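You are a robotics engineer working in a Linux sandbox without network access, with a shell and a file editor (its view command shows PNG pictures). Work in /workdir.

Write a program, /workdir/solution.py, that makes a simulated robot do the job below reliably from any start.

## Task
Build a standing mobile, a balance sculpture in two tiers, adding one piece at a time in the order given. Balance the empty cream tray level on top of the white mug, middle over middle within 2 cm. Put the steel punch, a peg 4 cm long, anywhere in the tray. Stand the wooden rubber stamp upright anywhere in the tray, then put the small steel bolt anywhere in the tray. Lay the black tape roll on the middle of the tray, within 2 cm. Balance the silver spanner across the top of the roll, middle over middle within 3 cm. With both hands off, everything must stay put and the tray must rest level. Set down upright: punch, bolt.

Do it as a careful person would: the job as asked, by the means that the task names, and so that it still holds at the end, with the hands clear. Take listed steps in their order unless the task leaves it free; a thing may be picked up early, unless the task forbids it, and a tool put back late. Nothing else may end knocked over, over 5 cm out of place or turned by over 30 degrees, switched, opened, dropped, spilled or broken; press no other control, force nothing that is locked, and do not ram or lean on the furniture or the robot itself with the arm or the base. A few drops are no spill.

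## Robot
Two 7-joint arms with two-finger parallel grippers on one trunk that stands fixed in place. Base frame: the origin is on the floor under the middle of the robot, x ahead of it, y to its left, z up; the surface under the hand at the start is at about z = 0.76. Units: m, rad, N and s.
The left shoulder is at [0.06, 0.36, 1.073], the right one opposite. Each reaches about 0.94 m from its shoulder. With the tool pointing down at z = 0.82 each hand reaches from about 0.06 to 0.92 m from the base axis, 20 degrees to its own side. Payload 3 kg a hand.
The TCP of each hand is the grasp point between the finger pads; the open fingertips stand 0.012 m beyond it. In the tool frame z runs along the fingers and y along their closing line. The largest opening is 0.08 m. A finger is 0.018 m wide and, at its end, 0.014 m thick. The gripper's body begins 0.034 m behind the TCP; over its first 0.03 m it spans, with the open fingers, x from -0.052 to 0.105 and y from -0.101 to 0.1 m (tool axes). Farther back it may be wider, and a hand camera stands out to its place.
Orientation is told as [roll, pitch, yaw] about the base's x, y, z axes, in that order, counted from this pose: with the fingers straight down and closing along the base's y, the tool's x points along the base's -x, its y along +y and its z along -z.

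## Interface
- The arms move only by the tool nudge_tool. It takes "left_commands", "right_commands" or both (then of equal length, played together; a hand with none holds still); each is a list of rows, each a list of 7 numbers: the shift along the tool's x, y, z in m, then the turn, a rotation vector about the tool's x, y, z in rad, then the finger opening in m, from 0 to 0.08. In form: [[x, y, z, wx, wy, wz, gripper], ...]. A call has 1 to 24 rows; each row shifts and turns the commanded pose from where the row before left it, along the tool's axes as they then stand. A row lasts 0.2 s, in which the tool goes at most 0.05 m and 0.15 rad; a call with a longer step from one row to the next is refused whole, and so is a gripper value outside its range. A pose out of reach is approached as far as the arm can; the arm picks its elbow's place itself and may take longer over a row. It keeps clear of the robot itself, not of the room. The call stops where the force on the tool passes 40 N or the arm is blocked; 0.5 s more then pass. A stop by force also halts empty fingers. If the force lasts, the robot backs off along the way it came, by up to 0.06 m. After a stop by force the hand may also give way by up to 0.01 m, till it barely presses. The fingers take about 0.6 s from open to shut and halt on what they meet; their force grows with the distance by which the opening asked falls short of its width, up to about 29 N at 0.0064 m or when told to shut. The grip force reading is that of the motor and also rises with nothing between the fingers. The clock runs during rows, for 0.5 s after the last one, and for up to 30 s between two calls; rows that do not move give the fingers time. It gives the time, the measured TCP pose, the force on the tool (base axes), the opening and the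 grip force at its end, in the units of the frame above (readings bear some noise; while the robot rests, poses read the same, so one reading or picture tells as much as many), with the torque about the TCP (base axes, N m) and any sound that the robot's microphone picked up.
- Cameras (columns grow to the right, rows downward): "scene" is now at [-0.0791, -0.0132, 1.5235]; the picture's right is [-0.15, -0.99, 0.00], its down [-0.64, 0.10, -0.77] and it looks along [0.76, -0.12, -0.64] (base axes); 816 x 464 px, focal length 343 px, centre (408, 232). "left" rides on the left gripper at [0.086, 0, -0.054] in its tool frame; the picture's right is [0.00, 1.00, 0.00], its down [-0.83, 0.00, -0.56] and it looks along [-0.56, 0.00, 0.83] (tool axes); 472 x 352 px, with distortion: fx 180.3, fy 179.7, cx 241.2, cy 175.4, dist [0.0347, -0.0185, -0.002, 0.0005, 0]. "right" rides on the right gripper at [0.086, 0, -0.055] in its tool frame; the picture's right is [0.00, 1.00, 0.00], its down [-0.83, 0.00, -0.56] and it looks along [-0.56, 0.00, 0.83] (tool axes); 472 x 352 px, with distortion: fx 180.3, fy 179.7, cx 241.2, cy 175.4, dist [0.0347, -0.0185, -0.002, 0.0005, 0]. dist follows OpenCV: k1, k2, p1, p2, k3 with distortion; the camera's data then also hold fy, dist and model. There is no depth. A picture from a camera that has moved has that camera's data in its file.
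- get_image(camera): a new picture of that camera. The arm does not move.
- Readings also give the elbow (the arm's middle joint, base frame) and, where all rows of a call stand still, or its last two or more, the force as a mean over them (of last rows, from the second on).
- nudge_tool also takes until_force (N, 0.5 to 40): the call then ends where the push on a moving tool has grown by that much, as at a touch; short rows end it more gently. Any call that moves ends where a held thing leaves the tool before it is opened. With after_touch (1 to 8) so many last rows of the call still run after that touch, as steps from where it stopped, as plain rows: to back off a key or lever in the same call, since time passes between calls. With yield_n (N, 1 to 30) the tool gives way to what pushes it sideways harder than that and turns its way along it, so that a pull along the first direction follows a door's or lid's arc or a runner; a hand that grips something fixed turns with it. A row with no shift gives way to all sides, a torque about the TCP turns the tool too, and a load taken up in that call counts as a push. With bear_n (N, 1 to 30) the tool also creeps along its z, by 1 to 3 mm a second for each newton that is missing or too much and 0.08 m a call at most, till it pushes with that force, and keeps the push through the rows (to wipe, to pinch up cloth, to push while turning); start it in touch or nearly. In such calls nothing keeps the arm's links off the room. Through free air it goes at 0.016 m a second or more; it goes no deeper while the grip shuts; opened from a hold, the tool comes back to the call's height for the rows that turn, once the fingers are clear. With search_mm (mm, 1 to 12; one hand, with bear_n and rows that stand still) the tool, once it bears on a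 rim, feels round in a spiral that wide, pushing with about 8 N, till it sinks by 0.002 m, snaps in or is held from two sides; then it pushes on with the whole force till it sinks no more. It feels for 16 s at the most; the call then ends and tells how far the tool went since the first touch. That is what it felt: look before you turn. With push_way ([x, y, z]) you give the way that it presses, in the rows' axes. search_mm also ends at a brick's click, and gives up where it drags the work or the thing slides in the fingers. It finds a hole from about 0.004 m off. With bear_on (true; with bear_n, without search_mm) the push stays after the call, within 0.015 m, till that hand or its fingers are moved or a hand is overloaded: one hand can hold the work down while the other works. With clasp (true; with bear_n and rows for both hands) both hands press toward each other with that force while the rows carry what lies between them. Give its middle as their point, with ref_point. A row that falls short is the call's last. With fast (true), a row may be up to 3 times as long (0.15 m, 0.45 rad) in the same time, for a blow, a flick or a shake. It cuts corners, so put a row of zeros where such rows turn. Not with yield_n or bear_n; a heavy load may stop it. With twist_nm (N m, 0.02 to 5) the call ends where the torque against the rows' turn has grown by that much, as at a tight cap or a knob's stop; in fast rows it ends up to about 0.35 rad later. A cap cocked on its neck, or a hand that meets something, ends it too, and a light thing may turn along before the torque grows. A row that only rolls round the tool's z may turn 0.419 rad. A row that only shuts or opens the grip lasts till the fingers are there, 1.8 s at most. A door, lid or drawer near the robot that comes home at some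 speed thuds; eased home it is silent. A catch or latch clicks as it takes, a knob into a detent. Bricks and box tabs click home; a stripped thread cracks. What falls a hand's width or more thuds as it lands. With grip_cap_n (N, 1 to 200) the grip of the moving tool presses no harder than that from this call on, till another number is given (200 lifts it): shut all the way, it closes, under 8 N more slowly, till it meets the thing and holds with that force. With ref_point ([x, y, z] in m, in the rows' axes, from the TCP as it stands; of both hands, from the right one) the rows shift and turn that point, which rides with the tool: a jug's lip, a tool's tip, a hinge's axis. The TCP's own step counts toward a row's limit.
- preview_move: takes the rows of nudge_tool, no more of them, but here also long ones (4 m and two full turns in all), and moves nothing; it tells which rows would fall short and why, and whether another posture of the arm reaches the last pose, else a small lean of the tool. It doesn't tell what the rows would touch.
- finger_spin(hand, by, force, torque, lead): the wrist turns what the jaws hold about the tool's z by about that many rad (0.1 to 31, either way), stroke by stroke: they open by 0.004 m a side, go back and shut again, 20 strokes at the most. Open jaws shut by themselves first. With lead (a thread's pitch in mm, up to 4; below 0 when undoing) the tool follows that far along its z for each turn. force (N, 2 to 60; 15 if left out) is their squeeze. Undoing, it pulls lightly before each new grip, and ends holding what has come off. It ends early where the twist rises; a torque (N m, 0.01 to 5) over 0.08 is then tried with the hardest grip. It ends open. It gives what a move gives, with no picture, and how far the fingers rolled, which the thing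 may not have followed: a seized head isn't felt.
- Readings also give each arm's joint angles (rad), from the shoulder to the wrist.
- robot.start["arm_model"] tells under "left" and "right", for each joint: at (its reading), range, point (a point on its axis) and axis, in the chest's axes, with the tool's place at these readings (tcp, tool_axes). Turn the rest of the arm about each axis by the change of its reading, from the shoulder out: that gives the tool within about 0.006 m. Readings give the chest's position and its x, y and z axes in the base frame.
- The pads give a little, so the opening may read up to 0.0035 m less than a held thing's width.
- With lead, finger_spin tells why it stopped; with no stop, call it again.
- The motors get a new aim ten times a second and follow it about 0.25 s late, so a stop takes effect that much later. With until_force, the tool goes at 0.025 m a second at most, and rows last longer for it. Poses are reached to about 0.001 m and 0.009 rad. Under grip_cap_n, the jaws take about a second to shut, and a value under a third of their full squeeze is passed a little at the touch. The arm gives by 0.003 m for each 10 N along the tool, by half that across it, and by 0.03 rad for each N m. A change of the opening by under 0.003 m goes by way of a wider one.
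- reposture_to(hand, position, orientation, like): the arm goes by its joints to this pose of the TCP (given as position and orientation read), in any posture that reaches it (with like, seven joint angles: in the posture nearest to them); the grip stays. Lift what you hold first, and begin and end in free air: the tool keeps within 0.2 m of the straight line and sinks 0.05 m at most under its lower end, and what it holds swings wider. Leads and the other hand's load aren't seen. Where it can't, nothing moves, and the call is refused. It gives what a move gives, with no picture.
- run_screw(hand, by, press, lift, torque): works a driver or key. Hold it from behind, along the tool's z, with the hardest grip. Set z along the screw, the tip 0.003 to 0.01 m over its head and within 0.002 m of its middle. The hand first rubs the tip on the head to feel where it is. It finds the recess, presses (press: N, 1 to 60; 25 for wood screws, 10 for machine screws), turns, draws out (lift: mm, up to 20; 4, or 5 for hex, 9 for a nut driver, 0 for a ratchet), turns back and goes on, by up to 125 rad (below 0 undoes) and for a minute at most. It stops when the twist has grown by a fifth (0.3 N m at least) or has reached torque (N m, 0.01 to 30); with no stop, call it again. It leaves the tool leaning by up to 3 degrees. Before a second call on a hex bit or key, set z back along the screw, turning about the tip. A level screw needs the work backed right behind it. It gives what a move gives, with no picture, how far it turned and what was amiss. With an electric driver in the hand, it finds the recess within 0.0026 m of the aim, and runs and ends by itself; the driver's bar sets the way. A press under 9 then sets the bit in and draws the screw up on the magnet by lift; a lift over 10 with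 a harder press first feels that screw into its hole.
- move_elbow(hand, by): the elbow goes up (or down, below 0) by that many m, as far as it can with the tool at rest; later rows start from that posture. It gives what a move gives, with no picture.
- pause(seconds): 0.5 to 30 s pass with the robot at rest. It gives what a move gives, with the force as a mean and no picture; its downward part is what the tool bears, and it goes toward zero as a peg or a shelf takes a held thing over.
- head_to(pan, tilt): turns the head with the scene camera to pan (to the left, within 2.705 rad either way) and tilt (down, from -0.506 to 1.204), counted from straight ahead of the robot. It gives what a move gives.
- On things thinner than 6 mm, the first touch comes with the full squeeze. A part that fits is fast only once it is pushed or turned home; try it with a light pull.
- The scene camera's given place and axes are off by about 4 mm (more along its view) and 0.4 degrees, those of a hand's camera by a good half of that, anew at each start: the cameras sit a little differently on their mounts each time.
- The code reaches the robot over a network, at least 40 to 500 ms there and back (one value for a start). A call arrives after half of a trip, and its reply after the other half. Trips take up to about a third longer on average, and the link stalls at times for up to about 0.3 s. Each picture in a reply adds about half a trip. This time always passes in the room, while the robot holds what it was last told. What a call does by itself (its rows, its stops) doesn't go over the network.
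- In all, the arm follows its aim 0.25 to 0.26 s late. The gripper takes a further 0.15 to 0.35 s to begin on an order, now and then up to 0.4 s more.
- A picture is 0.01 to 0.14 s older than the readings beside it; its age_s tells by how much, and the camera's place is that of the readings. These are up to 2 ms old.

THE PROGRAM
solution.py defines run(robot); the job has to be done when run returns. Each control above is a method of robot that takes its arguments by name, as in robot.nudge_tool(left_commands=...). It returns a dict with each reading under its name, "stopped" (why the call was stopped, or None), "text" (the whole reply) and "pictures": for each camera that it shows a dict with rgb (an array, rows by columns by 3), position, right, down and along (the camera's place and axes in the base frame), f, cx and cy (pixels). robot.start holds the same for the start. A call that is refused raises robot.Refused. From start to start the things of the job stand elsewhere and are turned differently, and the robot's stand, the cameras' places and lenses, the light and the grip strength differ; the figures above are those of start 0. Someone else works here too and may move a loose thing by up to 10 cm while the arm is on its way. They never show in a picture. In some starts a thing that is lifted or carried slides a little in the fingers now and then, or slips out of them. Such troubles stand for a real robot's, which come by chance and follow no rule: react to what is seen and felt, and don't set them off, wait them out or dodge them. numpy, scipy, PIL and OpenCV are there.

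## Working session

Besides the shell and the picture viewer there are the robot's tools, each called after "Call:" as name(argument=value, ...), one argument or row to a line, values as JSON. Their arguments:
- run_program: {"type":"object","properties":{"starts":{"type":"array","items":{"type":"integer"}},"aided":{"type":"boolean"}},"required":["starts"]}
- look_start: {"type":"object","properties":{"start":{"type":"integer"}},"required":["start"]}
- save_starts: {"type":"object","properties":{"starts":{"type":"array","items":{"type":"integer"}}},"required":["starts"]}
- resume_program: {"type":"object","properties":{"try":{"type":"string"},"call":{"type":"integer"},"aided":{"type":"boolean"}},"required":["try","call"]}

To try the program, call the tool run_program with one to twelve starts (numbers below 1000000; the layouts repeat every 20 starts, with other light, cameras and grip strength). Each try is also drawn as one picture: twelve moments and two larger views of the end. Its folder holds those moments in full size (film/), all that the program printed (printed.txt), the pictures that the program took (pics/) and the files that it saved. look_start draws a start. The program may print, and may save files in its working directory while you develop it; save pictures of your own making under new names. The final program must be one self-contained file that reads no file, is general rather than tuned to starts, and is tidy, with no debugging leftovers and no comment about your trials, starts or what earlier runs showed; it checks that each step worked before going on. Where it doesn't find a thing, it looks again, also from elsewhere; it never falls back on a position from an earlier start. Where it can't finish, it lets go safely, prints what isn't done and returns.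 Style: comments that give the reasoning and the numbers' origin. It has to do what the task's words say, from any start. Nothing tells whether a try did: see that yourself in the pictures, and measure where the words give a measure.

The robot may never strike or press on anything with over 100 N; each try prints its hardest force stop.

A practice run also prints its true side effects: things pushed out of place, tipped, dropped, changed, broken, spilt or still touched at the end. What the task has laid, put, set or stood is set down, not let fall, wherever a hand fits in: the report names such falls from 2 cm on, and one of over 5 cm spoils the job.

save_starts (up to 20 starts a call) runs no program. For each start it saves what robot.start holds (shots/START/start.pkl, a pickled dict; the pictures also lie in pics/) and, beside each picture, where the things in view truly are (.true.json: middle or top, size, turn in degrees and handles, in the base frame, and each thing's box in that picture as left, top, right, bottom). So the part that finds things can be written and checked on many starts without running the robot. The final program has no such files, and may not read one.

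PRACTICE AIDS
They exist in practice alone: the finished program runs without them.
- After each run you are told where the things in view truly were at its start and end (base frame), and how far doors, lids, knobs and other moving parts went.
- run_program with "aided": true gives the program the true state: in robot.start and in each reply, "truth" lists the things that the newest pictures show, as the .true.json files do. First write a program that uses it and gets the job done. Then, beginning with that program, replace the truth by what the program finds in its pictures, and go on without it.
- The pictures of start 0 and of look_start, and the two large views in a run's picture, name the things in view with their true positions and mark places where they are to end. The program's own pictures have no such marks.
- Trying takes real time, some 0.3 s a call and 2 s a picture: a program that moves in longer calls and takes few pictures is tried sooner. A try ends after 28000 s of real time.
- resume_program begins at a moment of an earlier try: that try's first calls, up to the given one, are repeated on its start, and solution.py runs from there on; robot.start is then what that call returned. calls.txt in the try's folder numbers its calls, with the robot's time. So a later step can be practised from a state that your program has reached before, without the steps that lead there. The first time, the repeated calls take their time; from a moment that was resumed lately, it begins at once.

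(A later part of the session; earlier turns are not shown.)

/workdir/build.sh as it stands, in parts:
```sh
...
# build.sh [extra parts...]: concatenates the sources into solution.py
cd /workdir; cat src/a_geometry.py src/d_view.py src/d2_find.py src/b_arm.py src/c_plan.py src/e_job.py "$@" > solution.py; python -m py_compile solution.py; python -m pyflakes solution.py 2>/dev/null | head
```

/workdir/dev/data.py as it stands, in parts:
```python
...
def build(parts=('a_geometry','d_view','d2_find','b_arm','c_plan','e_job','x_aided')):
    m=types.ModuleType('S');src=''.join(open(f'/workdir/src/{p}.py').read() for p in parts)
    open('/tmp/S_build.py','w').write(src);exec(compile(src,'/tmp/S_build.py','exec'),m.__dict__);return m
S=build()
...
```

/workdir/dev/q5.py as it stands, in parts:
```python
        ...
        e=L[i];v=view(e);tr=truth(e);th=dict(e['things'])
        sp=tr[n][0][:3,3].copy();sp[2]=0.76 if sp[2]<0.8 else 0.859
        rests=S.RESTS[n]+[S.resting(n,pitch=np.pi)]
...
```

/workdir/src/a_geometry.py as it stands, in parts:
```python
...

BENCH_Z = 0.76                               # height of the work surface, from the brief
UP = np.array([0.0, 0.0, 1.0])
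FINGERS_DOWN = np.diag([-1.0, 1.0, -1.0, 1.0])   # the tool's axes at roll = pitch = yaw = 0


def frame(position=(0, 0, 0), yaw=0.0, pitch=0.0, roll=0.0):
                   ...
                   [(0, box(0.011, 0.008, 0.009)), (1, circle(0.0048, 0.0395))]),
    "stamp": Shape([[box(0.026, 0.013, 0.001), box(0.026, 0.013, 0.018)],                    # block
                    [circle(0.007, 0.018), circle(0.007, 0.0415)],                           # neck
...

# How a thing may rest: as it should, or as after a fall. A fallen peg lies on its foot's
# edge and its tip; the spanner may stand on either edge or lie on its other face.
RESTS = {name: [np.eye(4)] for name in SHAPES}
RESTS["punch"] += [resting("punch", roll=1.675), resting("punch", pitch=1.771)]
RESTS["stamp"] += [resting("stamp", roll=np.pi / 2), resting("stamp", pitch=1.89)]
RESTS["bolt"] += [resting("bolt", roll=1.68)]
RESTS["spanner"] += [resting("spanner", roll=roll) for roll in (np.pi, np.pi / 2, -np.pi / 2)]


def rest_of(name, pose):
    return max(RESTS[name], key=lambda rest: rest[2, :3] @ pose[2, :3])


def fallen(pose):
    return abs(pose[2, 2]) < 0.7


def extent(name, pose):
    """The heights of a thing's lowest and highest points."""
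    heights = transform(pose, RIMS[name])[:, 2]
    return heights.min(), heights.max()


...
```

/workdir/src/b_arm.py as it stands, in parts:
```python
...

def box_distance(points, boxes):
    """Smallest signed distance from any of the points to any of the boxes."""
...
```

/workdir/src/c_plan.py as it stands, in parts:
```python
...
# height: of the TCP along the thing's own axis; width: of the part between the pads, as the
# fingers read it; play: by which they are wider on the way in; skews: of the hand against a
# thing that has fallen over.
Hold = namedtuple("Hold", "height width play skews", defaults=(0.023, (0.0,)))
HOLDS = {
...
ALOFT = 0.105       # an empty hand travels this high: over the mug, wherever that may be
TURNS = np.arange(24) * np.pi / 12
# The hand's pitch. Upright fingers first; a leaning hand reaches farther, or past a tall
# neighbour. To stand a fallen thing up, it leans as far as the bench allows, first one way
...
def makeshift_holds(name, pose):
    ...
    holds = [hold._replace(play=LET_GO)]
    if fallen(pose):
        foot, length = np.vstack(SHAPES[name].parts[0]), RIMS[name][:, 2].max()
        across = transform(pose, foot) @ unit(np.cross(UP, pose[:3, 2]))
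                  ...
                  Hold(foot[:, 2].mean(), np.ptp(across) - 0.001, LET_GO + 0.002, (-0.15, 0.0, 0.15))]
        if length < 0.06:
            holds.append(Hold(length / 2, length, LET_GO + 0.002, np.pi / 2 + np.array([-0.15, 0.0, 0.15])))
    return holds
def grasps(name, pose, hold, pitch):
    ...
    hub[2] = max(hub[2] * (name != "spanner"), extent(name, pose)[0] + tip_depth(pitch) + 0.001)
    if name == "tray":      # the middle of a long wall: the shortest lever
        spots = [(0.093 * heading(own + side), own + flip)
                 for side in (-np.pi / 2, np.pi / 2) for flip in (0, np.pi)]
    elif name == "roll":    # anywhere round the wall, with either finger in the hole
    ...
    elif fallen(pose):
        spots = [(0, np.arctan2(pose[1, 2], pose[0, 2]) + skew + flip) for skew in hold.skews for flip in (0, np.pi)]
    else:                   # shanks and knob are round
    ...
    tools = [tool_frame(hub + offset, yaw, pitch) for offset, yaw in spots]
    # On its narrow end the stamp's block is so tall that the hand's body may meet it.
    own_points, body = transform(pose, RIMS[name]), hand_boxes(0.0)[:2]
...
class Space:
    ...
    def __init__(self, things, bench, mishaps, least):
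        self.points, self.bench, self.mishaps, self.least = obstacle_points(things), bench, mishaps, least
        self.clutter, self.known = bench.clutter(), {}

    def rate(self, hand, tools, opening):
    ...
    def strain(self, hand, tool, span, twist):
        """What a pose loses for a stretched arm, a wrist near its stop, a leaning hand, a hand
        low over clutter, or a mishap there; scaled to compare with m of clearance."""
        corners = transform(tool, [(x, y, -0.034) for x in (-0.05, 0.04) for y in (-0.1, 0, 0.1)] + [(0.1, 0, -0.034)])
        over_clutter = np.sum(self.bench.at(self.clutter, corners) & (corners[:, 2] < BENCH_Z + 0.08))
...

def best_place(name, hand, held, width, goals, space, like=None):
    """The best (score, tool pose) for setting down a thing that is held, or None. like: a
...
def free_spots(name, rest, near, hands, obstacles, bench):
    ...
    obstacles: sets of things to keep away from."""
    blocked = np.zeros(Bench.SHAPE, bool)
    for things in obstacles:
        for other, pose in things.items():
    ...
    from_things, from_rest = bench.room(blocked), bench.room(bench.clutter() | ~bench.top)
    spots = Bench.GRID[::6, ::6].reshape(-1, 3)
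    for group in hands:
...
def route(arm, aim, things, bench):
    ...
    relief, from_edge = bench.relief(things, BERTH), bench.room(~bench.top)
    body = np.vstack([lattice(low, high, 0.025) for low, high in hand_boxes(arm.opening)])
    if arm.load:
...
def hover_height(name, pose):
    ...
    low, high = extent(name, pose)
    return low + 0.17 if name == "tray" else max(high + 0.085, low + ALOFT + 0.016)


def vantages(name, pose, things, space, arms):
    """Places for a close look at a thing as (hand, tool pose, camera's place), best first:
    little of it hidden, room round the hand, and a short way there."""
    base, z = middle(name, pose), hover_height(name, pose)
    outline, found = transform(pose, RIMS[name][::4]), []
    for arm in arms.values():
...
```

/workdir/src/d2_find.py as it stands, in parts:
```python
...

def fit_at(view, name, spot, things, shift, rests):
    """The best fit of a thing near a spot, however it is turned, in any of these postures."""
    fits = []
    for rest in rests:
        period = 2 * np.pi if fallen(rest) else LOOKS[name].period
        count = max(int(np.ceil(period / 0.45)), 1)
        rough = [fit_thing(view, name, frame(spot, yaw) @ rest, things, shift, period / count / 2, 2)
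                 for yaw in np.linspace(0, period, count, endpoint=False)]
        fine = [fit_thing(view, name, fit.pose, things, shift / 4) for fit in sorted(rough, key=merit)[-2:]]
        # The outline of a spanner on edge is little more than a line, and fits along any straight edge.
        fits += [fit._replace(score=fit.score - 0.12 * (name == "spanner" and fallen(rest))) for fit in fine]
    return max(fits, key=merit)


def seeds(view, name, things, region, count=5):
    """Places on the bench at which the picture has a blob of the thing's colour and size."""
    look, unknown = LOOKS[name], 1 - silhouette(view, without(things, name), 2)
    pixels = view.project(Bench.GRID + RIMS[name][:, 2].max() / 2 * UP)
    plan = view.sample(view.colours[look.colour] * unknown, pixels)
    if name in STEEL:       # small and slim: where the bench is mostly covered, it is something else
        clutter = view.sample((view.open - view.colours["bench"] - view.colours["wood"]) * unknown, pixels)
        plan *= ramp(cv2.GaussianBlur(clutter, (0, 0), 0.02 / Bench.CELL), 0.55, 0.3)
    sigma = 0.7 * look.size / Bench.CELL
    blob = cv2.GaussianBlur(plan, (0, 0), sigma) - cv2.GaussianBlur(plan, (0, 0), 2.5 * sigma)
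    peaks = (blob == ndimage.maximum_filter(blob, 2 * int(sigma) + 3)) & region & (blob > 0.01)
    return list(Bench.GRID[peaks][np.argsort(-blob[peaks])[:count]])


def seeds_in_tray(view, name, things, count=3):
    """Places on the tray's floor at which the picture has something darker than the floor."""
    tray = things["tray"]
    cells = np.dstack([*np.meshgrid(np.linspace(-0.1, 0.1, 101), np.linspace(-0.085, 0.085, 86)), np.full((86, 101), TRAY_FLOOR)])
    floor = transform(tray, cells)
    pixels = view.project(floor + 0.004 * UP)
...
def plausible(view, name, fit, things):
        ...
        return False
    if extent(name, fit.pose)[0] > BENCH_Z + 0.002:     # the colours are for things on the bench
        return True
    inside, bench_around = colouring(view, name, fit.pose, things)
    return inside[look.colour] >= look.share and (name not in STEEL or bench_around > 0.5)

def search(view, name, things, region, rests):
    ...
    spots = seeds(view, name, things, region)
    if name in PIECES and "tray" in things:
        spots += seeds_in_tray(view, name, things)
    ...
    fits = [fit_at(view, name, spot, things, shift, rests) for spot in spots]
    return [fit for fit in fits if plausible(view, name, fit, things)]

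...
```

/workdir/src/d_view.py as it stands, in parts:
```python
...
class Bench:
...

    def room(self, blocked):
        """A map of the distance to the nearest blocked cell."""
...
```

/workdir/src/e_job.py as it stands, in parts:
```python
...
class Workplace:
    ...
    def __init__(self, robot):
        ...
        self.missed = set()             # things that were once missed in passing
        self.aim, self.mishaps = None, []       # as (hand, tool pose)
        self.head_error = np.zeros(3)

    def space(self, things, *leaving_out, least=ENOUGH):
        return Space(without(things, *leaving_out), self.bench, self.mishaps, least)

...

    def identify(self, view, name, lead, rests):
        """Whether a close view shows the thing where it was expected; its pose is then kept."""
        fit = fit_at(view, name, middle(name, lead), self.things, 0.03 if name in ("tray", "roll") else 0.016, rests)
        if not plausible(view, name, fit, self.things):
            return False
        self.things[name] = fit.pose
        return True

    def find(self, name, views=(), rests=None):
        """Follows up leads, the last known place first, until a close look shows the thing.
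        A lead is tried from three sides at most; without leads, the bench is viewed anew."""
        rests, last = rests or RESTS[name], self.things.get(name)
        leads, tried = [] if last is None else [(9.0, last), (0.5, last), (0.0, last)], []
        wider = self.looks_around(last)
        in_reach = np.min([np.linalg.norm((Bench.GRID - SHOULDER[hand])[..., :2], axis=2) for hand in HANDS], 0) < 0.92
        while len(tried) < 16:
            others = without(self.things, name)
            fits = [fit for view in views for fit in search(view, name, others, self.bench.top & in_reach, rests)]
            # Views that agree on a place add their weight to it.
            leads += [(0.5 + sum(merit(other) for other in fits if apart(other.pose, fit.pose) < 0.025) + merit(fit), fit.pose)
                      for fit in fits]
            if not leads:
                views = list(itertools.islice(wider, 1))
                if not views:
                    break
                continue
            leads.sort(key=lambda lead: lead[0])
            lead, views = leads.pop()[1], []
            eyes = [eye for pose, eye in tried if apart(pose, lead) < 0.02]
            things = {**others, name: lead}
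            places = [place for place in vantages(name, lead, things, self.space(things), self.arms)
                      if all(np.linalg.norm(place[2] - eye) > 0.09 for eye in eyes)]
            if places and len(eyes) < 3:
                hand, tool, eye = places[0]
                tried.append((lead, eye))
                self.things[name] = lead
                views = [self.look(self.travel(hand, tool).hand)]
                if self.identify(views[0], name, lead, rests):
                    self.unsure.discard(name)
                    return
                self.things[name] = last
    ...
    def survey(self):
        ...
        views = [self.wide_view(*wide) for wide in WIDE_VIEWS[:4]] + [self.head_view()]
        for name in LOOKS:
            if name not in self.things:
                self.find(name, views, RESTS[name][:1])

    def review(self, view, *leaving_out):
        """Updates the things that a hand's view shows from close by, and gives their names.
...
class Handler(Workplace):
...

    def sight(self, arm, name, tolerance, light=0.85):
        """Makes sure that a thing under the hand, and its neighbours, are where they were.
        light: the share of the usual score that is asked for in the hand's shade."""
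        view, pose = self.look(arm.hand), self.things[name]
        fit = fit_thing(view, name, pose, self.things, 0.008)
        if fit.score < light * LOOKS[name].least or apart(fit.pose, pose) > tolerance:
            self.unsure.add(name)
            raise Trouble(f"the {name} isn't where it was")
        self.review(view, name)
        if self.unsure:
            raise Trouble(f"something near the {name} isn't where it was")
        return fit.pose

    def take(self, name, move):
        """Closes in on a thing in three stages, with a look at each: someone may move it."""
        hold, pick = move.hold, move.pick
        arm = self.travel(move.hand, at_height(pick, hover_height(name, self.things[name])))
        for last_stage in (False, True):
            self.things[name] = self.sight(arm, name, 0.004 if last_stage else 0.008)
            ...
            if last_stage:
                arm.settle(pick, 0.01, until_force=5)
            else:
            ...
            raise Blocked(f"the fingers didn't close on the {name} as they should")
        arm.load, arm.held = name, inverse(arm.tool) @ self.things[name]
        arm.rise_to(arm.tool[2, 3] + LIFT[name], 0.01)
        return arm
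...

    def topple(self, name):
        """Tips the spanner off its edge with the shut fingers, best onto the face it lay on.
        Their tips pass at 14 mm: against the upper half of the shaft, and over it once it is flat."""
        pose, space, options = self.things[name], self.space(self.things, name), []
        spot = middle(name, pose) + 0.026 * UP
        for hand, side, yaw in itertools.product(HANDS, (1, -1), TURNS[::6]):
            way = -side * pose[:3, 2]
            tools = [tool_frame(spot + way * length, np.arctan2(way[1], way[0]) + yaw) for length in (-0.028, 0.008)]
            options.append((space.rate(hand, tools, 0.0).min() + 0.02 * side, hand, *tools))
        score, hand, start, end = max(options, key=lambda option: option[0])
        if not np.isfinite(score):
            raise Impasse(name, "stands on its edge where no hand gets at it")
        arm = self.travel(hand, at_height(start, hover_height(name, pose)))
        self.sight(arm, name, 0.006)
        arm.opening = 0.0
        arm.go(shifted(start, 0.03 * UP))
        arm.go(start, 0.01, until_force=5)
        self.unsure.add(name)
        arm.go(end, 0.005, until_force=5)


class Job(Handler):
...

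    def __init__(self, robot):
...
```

View /workdir/view/m.png

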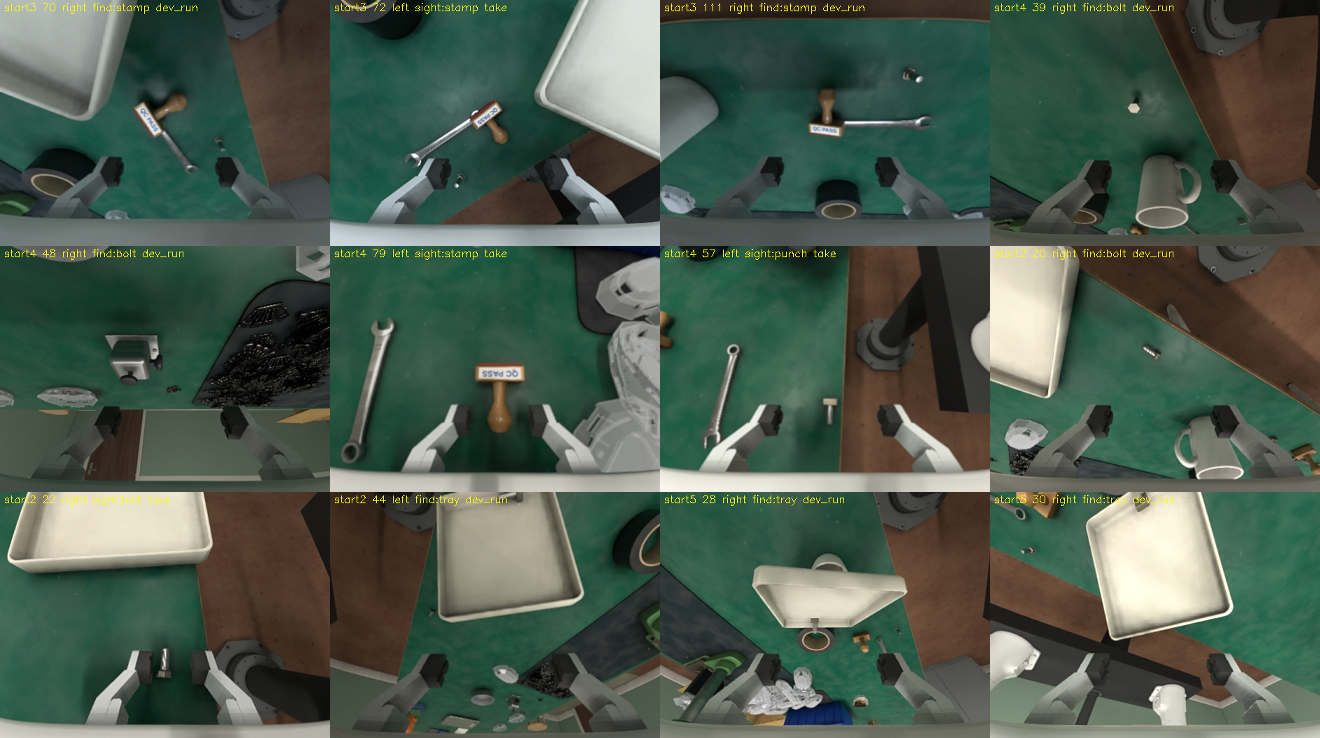

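```bash
cd /workdir/dev && export OMP_NUM_THREADS=1 && sed -i "s/        sp=tr\[n\]\[0\]/        if n not in tr: continue\n        sp=tr[n][0]/" q5.py && python q5.py
```

```text
(no output)
```

View /workdir/view/m.png

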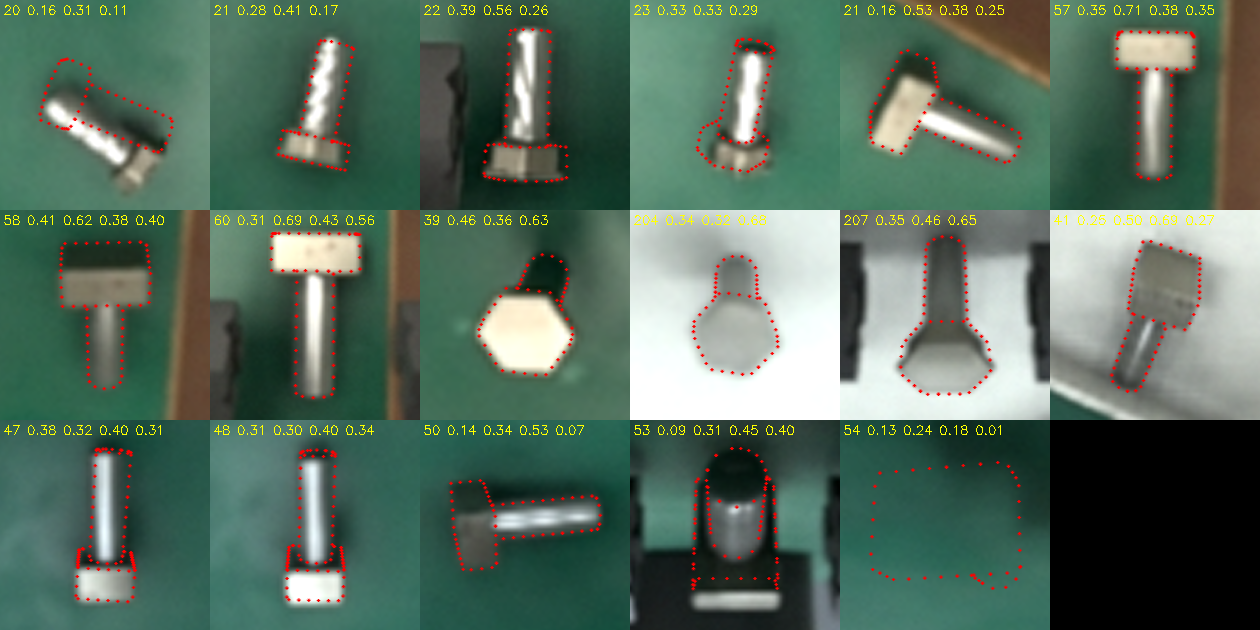

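```bash
cd /workdir && cat > dev/ed.py <<'E'
def sub(path,a,b,n=1):
    s=open('/workdir/src/'+path+'.py').read();assert s.count(a)>=1,(path,a);assert n==0 or s.count(a)==n,(path,a,s.count(a));open('/workdir/src/'+path+'.py','w').write(s.replace(a,b))
def span(path,a,b,new):
    """replaces from a up to (not including) b"""
    s=open('/workdir/src/'+path+'.py').read();assert s.count(a)==1,(path,a,s.count(a));i=s.index(a);j=s.index(b,i+1);open('/workdir/src/'+path+'.py','w').write(s[:i]+new+s[j:])
G,V,F,A,P,J='a_geometry','d_view','d2_find','b_arm','c_plan','e_job'
E
cd dev && python - <<'E'
from ed import *
span(G,"# How a thing may rest:","def rest_of(",'''# How a thing may rest: as it should, or as after a fall. A fallen peg lies on its foot's
# edge and its tip, or stands on its tip; the spanner may stand on edge or lie on its other face.
RESTS = {name: [np.eye(4)] for name in SHAPES}
RESTS["punch"] += [resting("punch", roll=1.675), resting("punch", pitch=1.771), resting("punch", roll=np.pi)]
RESTS["stamp"] += [resting("stamp", roll=np.pi / 2), resting("stamp", pitch=1.89)]
RESTS["bolt"] += [resting("bolt", roll=1.68), resting("bolt", roll=np.pi)]
RESTS["spanner"] += [resting("spanner", roll=roll) for roll in (np.pi, np.pi / 2, -np.pi / 2)]
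PEGS = ("punch", "bolt")


''')
sub(G,'''def fallen(pose):
    return abs(pose[2, 2]) < 0.7
''','''def fallen(pose):
    """Whether a thing lies on its side, or leans."""
    return abs(pose[2, 2]) < 0.94


def upright(name, pose):
    """Either face of the spanner will do."""
    return not fallen(pose) and (pose[2, 2] > 0 or name == "spanner")
''')
sub(G,"[[box(0.026, 0.013, 0.001), box(0.026, 0.013, 0.018)],                    # block","[[box(0.026, 0.013, 0), box(0.026, 0.013, 0.018)],                        # block")

sub(V,'''    def room(self, blocked):''','''    def covered_by(self, things):
        cells = np.zeros(self.SHAPE, bool)
        for name, pose in things.items():
            cells |= self.outline(transform(pose, RIMS[name]))
        return cells

    def room(self, blocked):''')

span(F,"def fit_at(","def seeds(",'''def fit_at(view, name, spot, things, shift, rests):
    """The best fit of a thing near a spot, however it is turned, in any of these postures.
    A mishap has to show clearly. Most of all a spanner on edge: its outline is little more
    than a line, and fits along any straight edge."""
    fits = []
    for rest in rests:
        period = 2 * np.pi if fallen(rest) else LOOKS[name].period
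        count = max(int(np.ceil(period / 0.45)), 1)
        rough = [fit_thing(view, name, frame(spot, yaw) @ rest, things, shift, period / count / 2, 2)
                 for yaw in np.linspace(0, period, count, endpoint=False)]
        fine = [fit_thing(view, name, fit.pose, things, shift / 4) for fit in sorted(rough, key=merit)[-3:]]
        doubt = 0.0 if upright(name, rest) else 0.12 if name == "spanner" else 0.02
        fits += [fit._replace(score=fit.score - doubt) for fit in fine]
    return max(fits, key=merit)


def fit_leaning(view, pose, rounds=6):
    """The best fit of a leaning tray, which may also tilt about its lowest edge."""
    corners = transform(pose, SHAPES["tray"].parts[0][0])
    foot = corners[corners[:, 2] < corners[:, 2].min() + 0.002].mean(0)
    freedoms = sliding(0.03, 0.14) + [(0, 0, 0, *0.11 * unit(np.cross(UP, pose[:3, 2])))]
    return fit_edges(view, lambda pose: edges(view, "tray", pose), pose, freedoms, foot, rounds)


def leaning_tray(view, mug):
    """The best fit of a tray that has slid off the mug: one edge on the bench, its underside on the rim."""
    rough = [fit_leaning(view, frame(mug[:3, 3] + (0.04 + MUG_TOP / np.tan(tilt)) * heading(yaw), yaw, tilt)
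                         @ frame((-half, 0, 0), turn), 2)
             for yaw in TURNS for tilt in (0.55, 0.75, 0.95, 1.15) for half, turn in ((0.108, 0), (0.093, np.pi / 2))]
    return max((fit_leaning(view, fit.pose) for fit in sorted(rough, key=merit)[-6:]), key=merit)


''')
sub(F,'''    if extent(name, fit.pose)[0] > BENCH_Z + 0.002:     # the colours are for things on the bench
        return True
''','''    if name in PEGS and extent(name, fit.pose)[0] > BENCH_Z + 0.002:    # the tray's own edges fit a peg astride its wall
        return in_tray(things["tray"], transform(fit.pose, RIMS[name]) + UP).mean() > 0.75
    if extent(name, fit.pose)[0] > BENCH_Z + 0.002:     # the colours are for things on the bench
        return True
''')
sub(F,"bench_around > 0.5)","bench_around > 0.6)")
sub(F,'''    if name in PIECES and "tray" in things:''','''    if name in PIECES and "tray" in things and not fallen(things["tray"]):''')
sub(F,'''    return [fit for fit in fits if plausible(view, name, fit, things)]''','''    if name == "tray" and "mug" in things:
        fits.append(leaning_tray(view, things["mug"]))
    return [fit for fit in fits if plausible(view, name, fit, things)]''')
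sub(G,"BENCH_Z = 0.76 ","BENCH_Z = 0.76 ")
sub(G,'''FINGERS_DOWN = np.diag([-1.0, 1.0, -1.0, 1.0])   # the tool's axes at roll = pitch = yaw = 0
''','''FINGERS_DOWN = np.diag([-1.0, 1.0, -1.0, 1.0])   # the tool's axes at roll = pitch = yaw = 0
TURNS = np.arange(24) * np.pi / 12               # the directions that are tried
''')
sub(P,"TURNS = np.arange(24) * np.pi / 12\n","")

sub(A,'''def box_distance(''','''def hand_points(opening):
    return np.vstack([lattice(low, high, 0.025) for low, high in hand_boxes(opening)])


def box_distance(''')
sub(P,"np.vstack([lattice(low, high, 0.025) for low, high in hand_boxes(arm.opening)])","hand_points(arm.opening)")
sub(P,'''# fingers read it; play: by which they are wider on the way in; skews: of the hand against a
# thing that has fallen over.
Hold = namedtuple("Hold", "height width play skews", defaults=(0.023, (0.0,)))''','''# fingers read it; play: by which they are wider on the way in; skews and shifts: of the hand
# against a thing that has fallen over.
Hold = namedtuple("Hold", "height width play skews shifts", defaults=(0.023, (0.0,), (0.0,)))''')
sub(P,'''    if fallen(pose):
        foot,''','''    if fallen(pose) and name != "tray":
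        foot,''')
sub(P,'''        if length < 0.06:
            holds.append(Hold(length / 2, length, LET_GO + 0.002, np.pi / 2 + np.array([-0.15, 0.0, 0.15])))''','''        if name in PEGS:
            holds.append(Hold(length / 2, length, LET_GO + 0.002, (1.42, 1.57, 1.72), (-0.005, 0.0, 0.005)))''')
sub(P,'''    if name == "tray":      # the middle of a long wall: the shortest lever
        spots = [(0.093 * heading(own + side), own + flip)
                 for side in (-np.pi / 2, np.pi / 2) for flip in (0, np.pi)]''','''    if name == "tray":      # the middle of a long wall, the shortest lever, unless that lies aslant
        half, way = (0.093, own + np.pi / 2) if abs(pose[2, 1]) < 0.2 else (0.108, own)
        spots = [(side * half * heading(way), way + flip) for side in (-1, 1) for flip in (-np.pi / 2, np.pi / 2)]''')
sub(P,'''        spots = [(0, np.arctan2(pose[1, 2], pose[0, 2]) + skew + flip) for skew in hold.skews for flip in (0, np.pi)]''','''        yaws = [np.arctan2(pose[1, 2], pose[0, 2]) + skew + flip for skew in hold.skews for flip in (0, np.pi)]
        spots = [(shift * heading(yaw), yaw) for yaw in yaws for shift in hold.shifts]''')
sub(P,"    # On its narrow end the stamp's block is so tall that the hand's body may meet it.","    # A leaning tray, or the stamp's block on its narrow end, may be in the way of the hand's body.")
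sub(P,"        self.clutter, self.known = bench.clutter(), {}","        self.clutter, self.known = bench.clutter(), {}\n        self.body = hand_points(0.0)")
span(P,'''        corners = transform(tool, [(x, y, -0.034)''','''def best_place(''','''        body = transform(tool, self.body)
        body = body[self.bench.at(self.clutter, body)]
        over_clutter = np.clip(BENCH_Z + 0.07 - body[:, 2], 0, 0.03).sum()
        mishaps = sum(other == hand and apart(tool, pose) < 0.04 and np.linalg.norm(turn_between(tool, pose)) < 0.4
                      for other, pose in self.mishaps)
        return (0.15 * max(span - 0.66, 0) + 0.15 * max(0.31 - span, 0) + 0.0005 * abs(twist + 0.4)
                + 0.012 * abs(pitch_of(tool)) + min(0.1 * over_clutter, 0.03) + (0, 0.02, np.inf)[min(mishaps, 2)])


''')
sub(P,'''low over clutter, or a mishap there; scaled to compare with m of clearance."""''','''low over clutter, or a mishap there; scaled to compare with m of clearance. A second
        mishap rules it out."""''')
span(P,'''    blocked = np.zeros(Bench.SHAPE, bool)
''','''    spots = Bench.GRID[::6''','''    from_things = np.min([bench.room(bench.covered_by(things)) for things in obstacles], 0)
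    from_rest = np.minimum(bench.room(bench.clutter()), bench.room(~bench.top) - 0.03)
''')
sub(P,'''    return low + 0.17 if name == "tray" else max(high + 0.085, low + ALOFT + 0.016)''','''    return max(high + 0.085, low + (0.17 if name == "tray" else ALOFT + 0.016))''')
sub(P,'''def vantages(name, pose, things, space, arms):
    """Places for a close look at a thing as (hand, tool pose, camera's place), best first:
    little of it hidden, room round the hand, and a short way there."""
    base, z = middle(name, pose), hover_height(name, pose)
    outline, found = transform(pose, RIMS[name][::4]), []''','''def vantages(name, things, z, space, arms):
    """Places at the height z for a close look at a thing, as (hand, tool pose, camera's
    place), best first: little of it hidden, room round the hand, and a short way there."""
    pose, found = things[name], []
    base, outline = middle(name, pose), transform(pose, RIMS[name][::4])''')

sub(J,'''        self.aim, self.mishaps''','''        self.doubted = {}               # name: where it seemed to be gone from
        self.aim, self.mishaps''')
span(J,"    def identify(","    def review(",'''    def identify(self, view, name, lead, rests):
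        """Whether a close view shows the thing where it was expected; its pose is then kept."""
        if name == "tray" and fallen(lead):
            fit = fit_leaning(view, lead)
        else:
            fit = fit_at(view, name, middle(name, lead), self.things, 0.03 if name in ("tray", "roll") else 0.016, rests)
        if not plausible(view, name, fit, self.things):
            return False
        self.things[name] = fit.pose
        return True

    def inspect(self, name, z, rests, avoid=()):
        """Looks at a thing from the height z, away from the given camera places. Gives the
        view and whether it shows the thing, or None where there is no such place."""
        for hand, tool, eye in vantages(name, self.things, z, self.space(self.things), self.arms):
            if all(np.linalg.norm(other - eye) > 0.09 for other in avoid):
                view = self.look(self.travel(hand, tool).hand)
                return view, self.identify(view, name, self.things[name], rests)
        return None, False

    def region(self, name):
        """Where to look for a thing: on the bench and in reach. The corners of other steel
        things look much like a peg, so that is not sought where the bench is crowded."""
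        reach = np.min([np.linalg.norm((Bench.GRID - SHOULDER[hand])[..., :2], axis=2) for hand in HANDS], 0)
        crowding = ndimage.uniform_filter((self.bench.clutter() & ~self.bench.covered_by(self.things)).astype(float), 15)
        return self.bench.top & (reach < 0.92) & ((crowding < 0.2) | (name not in PEGS))

    def find(self, name, views=(), rests=None):
        """Follows up leads, the last known place first, until a close look shows the thing.
        A lead is tried from three sides at most; without leads, the bench is viewed anew."""
        rests, last = rests or RESTS[name], self.things.get(name)
        leads, tried = [] if last is None else [(9.0, last), (0.5, last), (0.0, last)], []
        wider, others = self.looks_around(last), without(self.things, name)
        while len(tried) < 16:
            fits = [fit for view in views for fit in search(view, name, others, self.region(name), rests)]
            # Views that agree on a place add their weight to it.
            leads += [(0.5 + sum(merit(other) for other in fits if apart(other.pose, fit.pose) < 0.025) + merit(fit), fit.pose)
                      for fit in fits]
            if not leads:
                views = list(itertools.islice(wider, 1))
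                if not views:
                    break
                continue
            leads.sort(key=lambda lead: lead[0])
            lead, views = leads.pop()[1], []
            eyes = [eye for pose, eye in tried if apart(pose, lead) < 0.02]
            if len(eyes) < 3:
                self.unsure.add(name)
                self.things[name] = lead
                view, shown = self.inspect(name, hover_height(name, lead), rests, eyes)
                if shown:
                    if name in PEGS and len(rests) > 1:     # how a peg lies shows only from very near
                        self.inspect(name, extent(name, self.things[name])[0] + 0.06, rests)
                    self.unsure.discard(name)
                    return
                if view:
                    views, tried = [view], tried + [(lead, view.eye)]
                self.things = others | ({} if last is None else {name: last})
        raise Impasse(name, "can't be found")

    def survey(self):
        """Finds what has no known place. The large things come first: their outlines then
        can't be taken for small ones. Before the robot has touched any, they all stand upright."""
        views = [self.wide_view(*wide) for wide in WIDE_VIEWS[:4]] + [self.head_view()]
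        for name in LOOKS:
            if name not in self.things:
                self.find(name, views, RESTS[name] if self.begun else RESTS[name][:1])

''')
sub(J,'''        self.head_error = np.zeros(3)

    def space''','''        self.head_error = np.zeros(3)
        self.begun = False

    def space''')
span(J,"    def sight(","    def take(",'''    def sight(self, arm, name, tolerance, light=0.85):
        """Makes sure that a thing under the hand, and its neighbours, are where they were.
        light: the share of the usual score that is asked for in the hand's shade. A thing that
        seemed gone, and that a search then found just there, is only hard to see."""
        view, pose = self.look(arm.hand), self.things[name]
        fit = fit_thing(view, name, pose, self.things, 0.008)
        clear = fit.score > light * LOOKS[name].least
        faint = name in self.doubted and np.linalg.norm(self.doubted[name] - middle(name, pose)) < 0.008
        if not faint and not (clear and apart(fit.pose, pose) < tolerance):
            self.doubted[name] = middle(name, pose)
            self.unsure.add(name)
            raise Trouble(f"the {name} isn't where it was")
        self.review(view, name)
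        if self.unsure:
            raise Trouble(f"something near the {name} isn't where it was")
        return fit.pose if clear else pose

''')
sub(J,'''        hold, pick = move.hold, move.pick
''','''        hold, pick, self.begun = move.hold, move.pick, True
''')
sub(J,'''                arm.settle(pick, 0.01, until_force=5)''','''                arm.settle(pick, 0.01, until_force=1.0 if raised(name, self.things[name]) else 5.0)''')
sub(J,'''        arm.load, arm.held = name, inverse(arm.tool) @ self.things[name]
''','''        self.doubted.pop(name, None)
        arm.load, arm.held = name, inverse(arm.tool) @ self.things[name]
''')
span(J,"    def topple(","class Job(",'''    def topple(self, name):
        """Tips the spanner off its edge, or a peg off its tip, with the shut fingers and toward
        where there is room. The fingertips pass just over the spanner's middle line, and so
        over all of it once it is flat; on a peg they meet the top 5 mm."""
        pose, space, options = self.things[name], self.space(self.things, name, least=SCANT), []
        low, high = extent(name, pose)
        spot = middle(name, pose) + (0.026 if name == "spanner" else high - low + 0.007) * UP
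        ways = [pose[:3, 2], -pose[:3, 2]] if name == "spanner" else [heading(yaw) for yaw in TURNS[::2]]
        for hand, way, yaw in itertools.product(HANDS, ways, TURNS[::6]):
            tools = [tool_frame(spot + way * length, np.arctan2(way[1], way[0]) + yaw) for length in (-0.028, 0.004)]
            landing = np.linalg.norm(space.points[:, :2] - (spot + 0.04 * way)[:2], axis=1)[space.points[:, 2] > low + 0.005]
            options.append((space.rate(hand, tools, 0.0).min() + 0.3 * landing.min(initial=0.1), hand, *tools))
        score, hand, start, end = max(options, key=lambda option: option[0])
        if not np.isfinite(score):
            raise Impasse(name, "stands the wrong way up where no hand gets at it")
        arm = self.travel(hand, at_height(start, hover_height(name, pose)))
        self.sight(arm, name, 0.006)
        arm.opening = 0.0
        arm.go(shifted(start, 0.03 * UP))
        arm.go(start, 0.01, until_force=1.0)
        self.unsure.add(name)
        arm.go(end, 0.005, until_force=1.0)


''')
sub(J,'''        if fallen(pose) or not raised(name, pose) or np''','''        if not upright(name, pose) or not raised(name, pose) or np''')
sub(J,'''        if name == "spanner" and fallen(pose):
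            return self.topple(name)''','''        if not upright(name, pose) and (name == "spanner" or not fallen(pose)):
            return self.topple(name)''')
sub(J,"move = not fallen(pose) and direct_move(","move = upright(name, pose) and direct_move(")
span(J,'''        if len(self.things) < len(SHAPES):
            self.survey()''','''        for name in LOOKS:
            if name == "mug"''','''        if "tray" in self.unsure:
            self.find("tray")
        if "tray" in self.things and not raised("tray", self.things["tray"]):
            # What was up on a tray that has come down may be anywhere now.
            self.things = {name: pose for name, pose in self.things.items() if not raised(name, pose)}
            self.unsure &= set(self.things)
            self.laid.clear()
            if fallen(self.things["tray"]):
                self.unsure.clear()
                self.move_aside("tray")
                self.unsure |= set(self.things)
        if len(self.things) < len(SHAPES):
            self.survey()
''')
sub(J,'''        if early:
            self.move_aside(early[-1])
        else:
            self.add(to_do[0])''','''        if early:
            self.move_aside(early[-1])
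        elif not self.move_one_aside(name for name in to_do[1:] if not upright(name, self.things[name])):
            self.add(to_do[0])''')
E
cd .. && ./build.sh src/x_aided.py && cd dev && export OMP_NUM_THREADS=1 && cat > q6.py <<'E'
from off import *
import time
ims=[]
for run,idx in (('012_start2',(44,45,46)),('012_start5',(28,29,30))):
    job=job_at(run,idx[0]);L=job.L
    for i in idx:
        e=L[i];v=view(e);t=time.time();f=S.leaning_tray(v,job.things['mug']);tr=[x for x in e['truth'] if x['name']=='sample tray' and 'centre' in x]
        print(run,i,round(time.time()-t,1),round(f.score,2),round(f.seen,2),S.transform(f.pose,[0,0,0.0125]),np.degrees(S.tilt_of(f.pose)).round(),tr[0]['centre'],tr[0]['tilt'],S.plausible(v,'tray',f,{'mug':job.things['mug']}),S.extent('tray',f.pose))
    job.things={n:p for n,p in job.things.items() if not S.raised(n,p)};job.things['tray']=f.pose
    t=time.time();job.move_aside('tray');print(time.time()-t)
E
python q6.py
```

```text
012_start2 44 9.9 0.78 0.76 [0.569 0.051 0.848] 48.0 [0.567, 0.053, 0.849] 47 True (np.float64(0.7589269468812242), np.float64(0.9392160949136835))
012_start2 45 8.7 0.69 1.0 [0.567 0.053 0.846] 46.0 [0.567, 0.053, 0.849] 47 True (np.float64(0.7594667496782094), np.float64(0.9346574306340029))
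012_start2 46 8.5 0.68 1.0 [0.567 0.059 0.846] 47.0 [0.567, 0.053, 0.849] 47 True (np.float64(0.7584647754161508), np.float64(0.9350234016117588))
transfer tray right 0.02 [0.491 0.005 0.85 ] 128.0 0.85 -> [ 0.537 -0.43   0.779] 90.0 0.03
0.8229243755340576
012_start5 28 7.1 0.47 1.0 [0.641 0.068 0.814] 25.0 [0.613, 0.054, 0.865] 38 False (np.float64(0.7628788267132374), np.float64(0.8660493445019894))
012_start5 29 7.4 0.44 1.0 [0.625 0.038 0.824] 35.0 [0.613, 0.054, 0.865] 38 False (np.float64(0.7597069986128065), np.float64(0.8887298938367048))
012_start5 30 7.7 0.58 1.0 [ 0.509 -0.041  0.839] 51.0 [0.613, 0.054, 0.865] 38 True (np.float64(0.7585945590059224), np.float64(0.9215046132880065))
transfer tray right 0.022 [ 0.593 -0.11   0.843] 53.0 -0.55 -> [ 0.63  -0.358  0.78 ] -0.0 0.34
0.7660186290740967
```

```bash
cd /workdir/dev && export OMP_NUM_THREADS=1 && python - <<'E'
from ed import *
span(F,"def fit_leaning(","def seeds(",'''def fit_leaning(view, pose, rough=False):
    """The best fit of a tray that leans on the mug: first as it may lie on the rim, then freely."""
    normal = pose[:3, 2]
    level = unit(np.cross(UP, normal))
    slope, still = np.cross(level, normal), np.zeros(3)
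    passes = [[(0.025 * slope, still), (0.03 * level, still), (still, 0.14 * UP), (still, 0.11 * level)],
              [(0.008 * normal, still), (0.006 * slope, still), (still, 0.1 * normal), (still, 0.1 * slope)],
              [(0.004 * slope, still), (0.004 * level, still), (still, 0.04 * UP), (still, 0.04 * level)]]
    for freedoms in passes[:1] if rough else passes:
        fit = fit_edges(view, lambda pose: edges(view, "tray", pose), pose, np.reshape(freedoms, (-1, 6)), rounds=2 if rough else 6)
        pose = fit.pose
    return fit


def leaning_tray(view, mug):
    """The best fit of a tray that has tipped over the mug's rim, and slid down to the bench or
    been caught by the handle."""
    poses = [frame(mug[:3, 3] + 0.04 * heading(yaw) + MUG_TOP * UP, yaw, tilt) @ frame((slid, 0, 0), turn)
             for yaw in TURNS for tilt in (0.5, 0.7, 0.9, 1.1) for slid in (0.0, 0.04, 0.08) for turn in (0, np.pi / 2)]
    rough = [fit_leaning(view, pose, True) for pose in poses if extent("tray", pose)[0] > BENCH_Z - 0.015]
    return max((fit_leaning(view, fit.pose) for fit in sorted(rough, key=merit)[-6:]), key=merit)


''')
sub(F,'''    if name == "tray" and "mug" in things:
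        fits.append(leaning_tray(view, things["mug"]))
''','''    if name == "tray" and "mug" in things and not any(plausible(view, name, fit, things) for fit in fits):
        fits = [leaning_tray(view, things["mug"])]
''')
sub(J,'''        if "tray" in self.things and not raised("tray", self.things["tray"]):
''','''        if "tray" in self.things and (fallen(self.things["tray"]) or not raised("tray", self.things["tray"])):
''')
sub(J,'''for name, pose in self.things.items() if not raised(name, pose)}''','''for name, pose in self.things.items() if name == "tray" or not raised(name, pose)}''')
E
python q6.py
```

```text
012_start2 44 9.1 0.86 0.75 [0.568 0.052 0.849] 47.0 [0.567, 0.053, 0.849] 47 True (np.float64(0.7608637298465822), np.float64(0.9382980195745416))
012_start2 45 8.7 0.72 1.0 [0.568 0.053 0.85 ] 47.0 [0.567, 0.053, 0.849] 47 True (np.float64(0.7624254007450548), np.float64(0.9392980661378719))
012_start2 46 9.1 0.72 1.0 [0.567 0.054 0.851] 47.0 [0.567, 0.053, 0.849] 47 True (np.float64(0.76317157178445), np.float64(0.9400575541004551))
transfer tray right 0.02 [ 0.492 -0.002  0.855] 130.0 0.85 -> [ 0.537 -0.43   0.779] 90.0 0.03
0.7132914066314697
012_start5 28 8.8 0.69 1.0 [0.613 0.056 0.865] 38.0 [0.613, 0.054, 0.865] 38 True (np.float64(0.7792270309728988), np.float64(0.95164347640578))
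012_start5 29 8.7 0.51 1.0 [0.612 0.051 0.864] 43.0 [0.613, 0.054, 0.865] 38 False (np.float64(0.7791992142488979), np.float64(0.9507924252016342))
012_start5 30 7.8 0.63 0.81 [0.61  0.052 0.853] 32.0 [0.613, 0.054, 0.865] 38 True (np.float64(0.7775862812146954), np.float64(0.9289955404147394))
transfer tray left 0.021 [0.538 0.111 0.858] -127.0 -0.55 -> [ 0.505 -0.195  0.788] -87.0 0.0
0.7073414325714111
```

```bash
cd /workdir && python - <<'E'
s=open('src/y_inject.py').read()
s=s.replace("        if rng.random()<tip:\n","        if rng.random()<tip and arm.load in PIECES[:3] and apart(arm.tool,tap.job.things['mug'])>0.24:\n")
s=s.replace("f(**{key:rows[:k]});f(**{key:[[0,0,-0.02,0,0,0,0]]*2+","f(**{key:[[0,0,-0.01,0,0,0,0]]*2+")
open('src/y_inject.py','w').write(s)
E
cat > /tmp/r.py <<'E'
def run(robot): inject_run(robot,0.7,6,STEPS,'any',0.7)
E
./build.sh src/x_aided.py src/y_inject.py /tmp/r.py
```

```text
(no output)
```

Call:
run_program(
  starts=[4,6,9,11],
  aided=true,
)

```text
start 4: the program ran to its end; ended at 793 s after 401 calls; force stops 0; side effects: none; picture: runs/013_start4/film.png
truly, at the start (base frame, m): sample tray middle [0.51, -0.358, 0.772], turned 90.0 degrees; mug middle [0.487, 0.121, 0.807], turned -171.0 degrees; spare punch middle [0.408, 0.255, 0.78], turned 2.0 degrees; sample tray top [0.51, -0.358, 0.764], turned 90.0 degrees; rubber stamp middle [0.411, 0.345, 0.795], turned -30.0 degrees; cover bolt middle [0.422, 0.027, 0.773], turned -166.0 degrees; duct tape middle [0.741, 0.137, 0.784], turned 96.0 degrees; spanner middle [0.595, 0.488, 0.764], turned 90.0 degrees; mouse shell middle [0.859, 0.408, 0.782], turned 62.0 degrees; mouse shell middle [0.79, -0.311, 0.774], turned -17.0 degrees
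truly, at the end (base frame, m): sample tray middle [0.506, 0.124, 0.867], turned -28.0 degrees; spare punch middle [0.543, 0.194, 0.879], turned 135.0 degrees; rubber stamp middle [0.464, 0.053, 0.894], turned 150.0 degrees; cover bolt middle [0.485, 0.203, 0.872], turned -137.0 degrees; duct tape middle [0.507, 0.126, 0.883], turned 51.0 degrees; spanner middle [0.505, 0.126, 0.909], turned 153.0 degrees; degreaser spray trigger middle [0.536, -1.01, 0.94], turned to -0.0 degrees (shut 0.0, open 20.0); sponge middle [0.53, -0.85, 0.776]; degreaser spray middle [0.53, -0.98, 0.872], turned 100.0 degrees
truly, parts that move: tally counter key slides from 0 (shut) to 7 (open) mm: -0 at the start, -0 to -0 on the way, -0 at the end; tally counter zeroing knob turns from 0 (shut) to 36000 (open) degrees: 0 at the start, 0 to 0 on the way, 0 at the end; press ram slides from 0 (shut) to 31 (open) mm: 0 at the start, 0 to 0 on the way, 0 at the end; degreaser spray trigger turns from 0 (shut) to 20 (open) degrees: -0 at the start, -0 to -0 on the way, -0 at the end
LEFT [] cpu 146 troubles 7

start 6: the program ran to its end; ended at 737 s after 398 calls; force stops 0; side effects: none; picture: runs/013_start6/film.png
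truly, at the start (base frame, m): sample tray middle [0.644, -0.313, 0.772], turned 90.0 degrees; mug middle [0.564, -0.078, 0.807], turned -155.0 degrees; spare punch middle [0.46, 0.247, 0.78], turned 27.0 degrees; sample tray top [0.644, -0.313, 0.764], turned 90.0 degrees; rubber stamp middle [0.519, 0.065, 0.795], turned 82.0 degrees; cover bolt middle [0.457, -0.048, 0.773], turned -59.0 degrees; duct tape middle [0.725, 0.171, 0.784], turned 93.0 degrees; spanner middle [0.56, 0.352, 0.764], turned 90.0 degrees; mouse shell middle [0.84, -0.311, 0.774], turned -17.0 degrees; button insert middle [0.946, -0.253, 0.798], turned 172.0 degrees
truly, at the end (base frame, m): sample tray middle [0.58, -0.071, 0.867], turned -151.0 degrees; mug middle [0.564, -0.079, 0.807], turned -154.0 degrees; spare punch middle [0.539, -0.002, 0.879], turned 26.0 degrees; rubber stamp middle [0.618, -0.137, 0.894], turned -148.0 degrees; cover bolt middle [0.5, -0.045, 0.872], turned 176.0 degrees; duct tape middle [0.579, -0.07, 0.883], turned 75.0 degrees; spanner middle [0.578, -0.05, 0.909], turned 32.0 degrees; degreaser spray trigger middle [0.586, -1.01, 0.94], turned to -0.0 degrees (shut 0.0, open 20.0); sponge middle [0.58, -0.85, 0.776]; degreaser spray middle [0.58, -0.98, 0.872], turned 100.0 degrees
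truly, parts that move: tally counter key slides from 0 (shut) to 7 (open) mm: -0 at the start, -0 to -0 on the way, -0 at the end; tally counter zeroing knob turns from 0 (shut) to 36000 (open) degrees: 0 at the start, 0 to 0 on the way, 0 at the end; degreaser spray trigger turns from 0 (shut) to 20 (open) degrees: -0 at the start, -0 to -0 on the way, -0 at the end
Stuck: the spanner can't be moved from where it is.
LEFT [] cpu 131 troubles 6

start 9: the program ran to its end; ended at 1558 s after 718 calls; force stops 0; side effects: none; picture: runs/013_start9/film.png
truly, at the start (base frame, m): sample tray middle [0.586, -0.465, 0.772], turned 90.0 degrees; mug middle [0.534, -0.045, 0.807], turned 152.0 degrees; spare punch middle [0.66, 0.141, 0.78], turned -104.0 degrees; sample tray top [0.586, -0.465, 0.764], turned 90.0 degrees; rubber stamp middle [0.558, 0.169, 0.795], turned 78.0 degrees; cover bolt middle [0.592, 0.083, 0.773], turned 152.0 degrees; duct tape middle [0.859, 0.14, 0.784], turned -95.0 degrees; spanner middle [0.479, 0.314, 0.764], turned 90.0 degrees
truly, at the end (base frame, m): sample tray middle [0.55, -0.055, 0.867], turned -148.0 degrees; spare punch middle [0.516, 0.017, 0.879], turned -62.0 degrees; sample tray top [0.55, -0.055, 0.859], turned -148.0 degrees; rubber stamp middle [0.594, -0.125, 0.894], turned -149.0 degrees; cover bolt middle [0.566, 0.025, 0.872], turned 105.0 degrees; duct tape middle [0.549, -0.053, 0.883], turned 168.0 degrees; spanner middle [0.55, -0.05, 0.909], turned 32.0 degrees; sponge middle [0.58, -0.9, 0.776]; degreaser spray trigger middle [0.585, -1.06, 0.94], turned to -0.0 degrees (shut 0.0, open 20.0)
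truly, parts that move: tally counter zeroing knob turns from 0 (shut) to 36000 (open) degrees: 0 at the start, 0 to 0 on the way, 0 at the end; tally counter key slides from 0 (shut) to 7 (open) mm: -0 at the start, -0 to -0 on the way, -0 at the end; degreaser spray trigger turns from 0 (shut) to 20 (open) degrees: -0 at the start, -0 to -0 on the way, -0 at the end
LEFT [] cpu 207 troubles 9

start 11: the program ran to its end; ended at 530 s after 144 calls; force stops 0; side effects: ok tray tipped; picture: runs/013_start11/film.png
truly, at the start (base frame, m): sample tray middle [0.559, -0.3, 0.772], turned 90.0 degrees; mug middle [0.576, -0.109, 0.807], turned 77.0 degrees; spare punch middle [0.52, 0.372, 0.78], turned 20.0 degrees; sample tray top [0.559, -0.3, 0.764], turned 90.0 degrees; rubber stamp middle [0.465, 0.336, 0.795], turned -6.0 degrees; cover bolt middle [0.447, 0.073, 0.773], turned -69.0 degrees; duct tape middle [0.795, -0.012, 0.784], turned -4.0 degrees; spanner middle [0.665, 0.165, 0.764], turned 90.0 degrees; mouse shell middle [0.84, -0.361, 0.774], turned -17.0 degrees
truly, at the end (base frame, m): sample tray middle [0.59, -0.143, 0.836], turned -159.0 degrees; mug middle [0.593, -0.035, 0.807], turned 75.0 degrees; spare punch middle [0.52, 0.372, 0.78], turned 20.0 degrees; sample tray top [0.588, -0.138, 0.829], turned -159.0 degrees; rubber stamp middle [0.465, 0.336, 0.795], turned -6.0 degrees; duct tape middle [0.795, -0.012, 0.784], turned -4.0 degrees; spanner middle [0.665, 0.165, 0.764], turned 90.0 degrees; sponge middle [0.58, -0.9, 0.776]; degreaser spray trigger middle [0.586, -1.06, 0.94], turned to -0.0 degrees (shut 0.0, open 20.0)
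truly, parts that move: tally counter key slides from 0 (shut) to 7 (open) mm: -0 at the start, -0 to -0 on the way, -0 at the end; tally counter zeroing knob turns from 0 (shut) to 36000 (open) degrees: 0 at the start, 0 to 0 on the way, 0 at the end; degreaser spray trigger turns from 0 (shut) to 20 (open) degrees: -0 at the start, -0 to -0 on the way, -0 at the end
Stuck: the tray can't be found.
LEFT ['tray', 'punch', 'stamp', 'bolt', 'roll', 'spanner'] cpu 229 troubles 2
```

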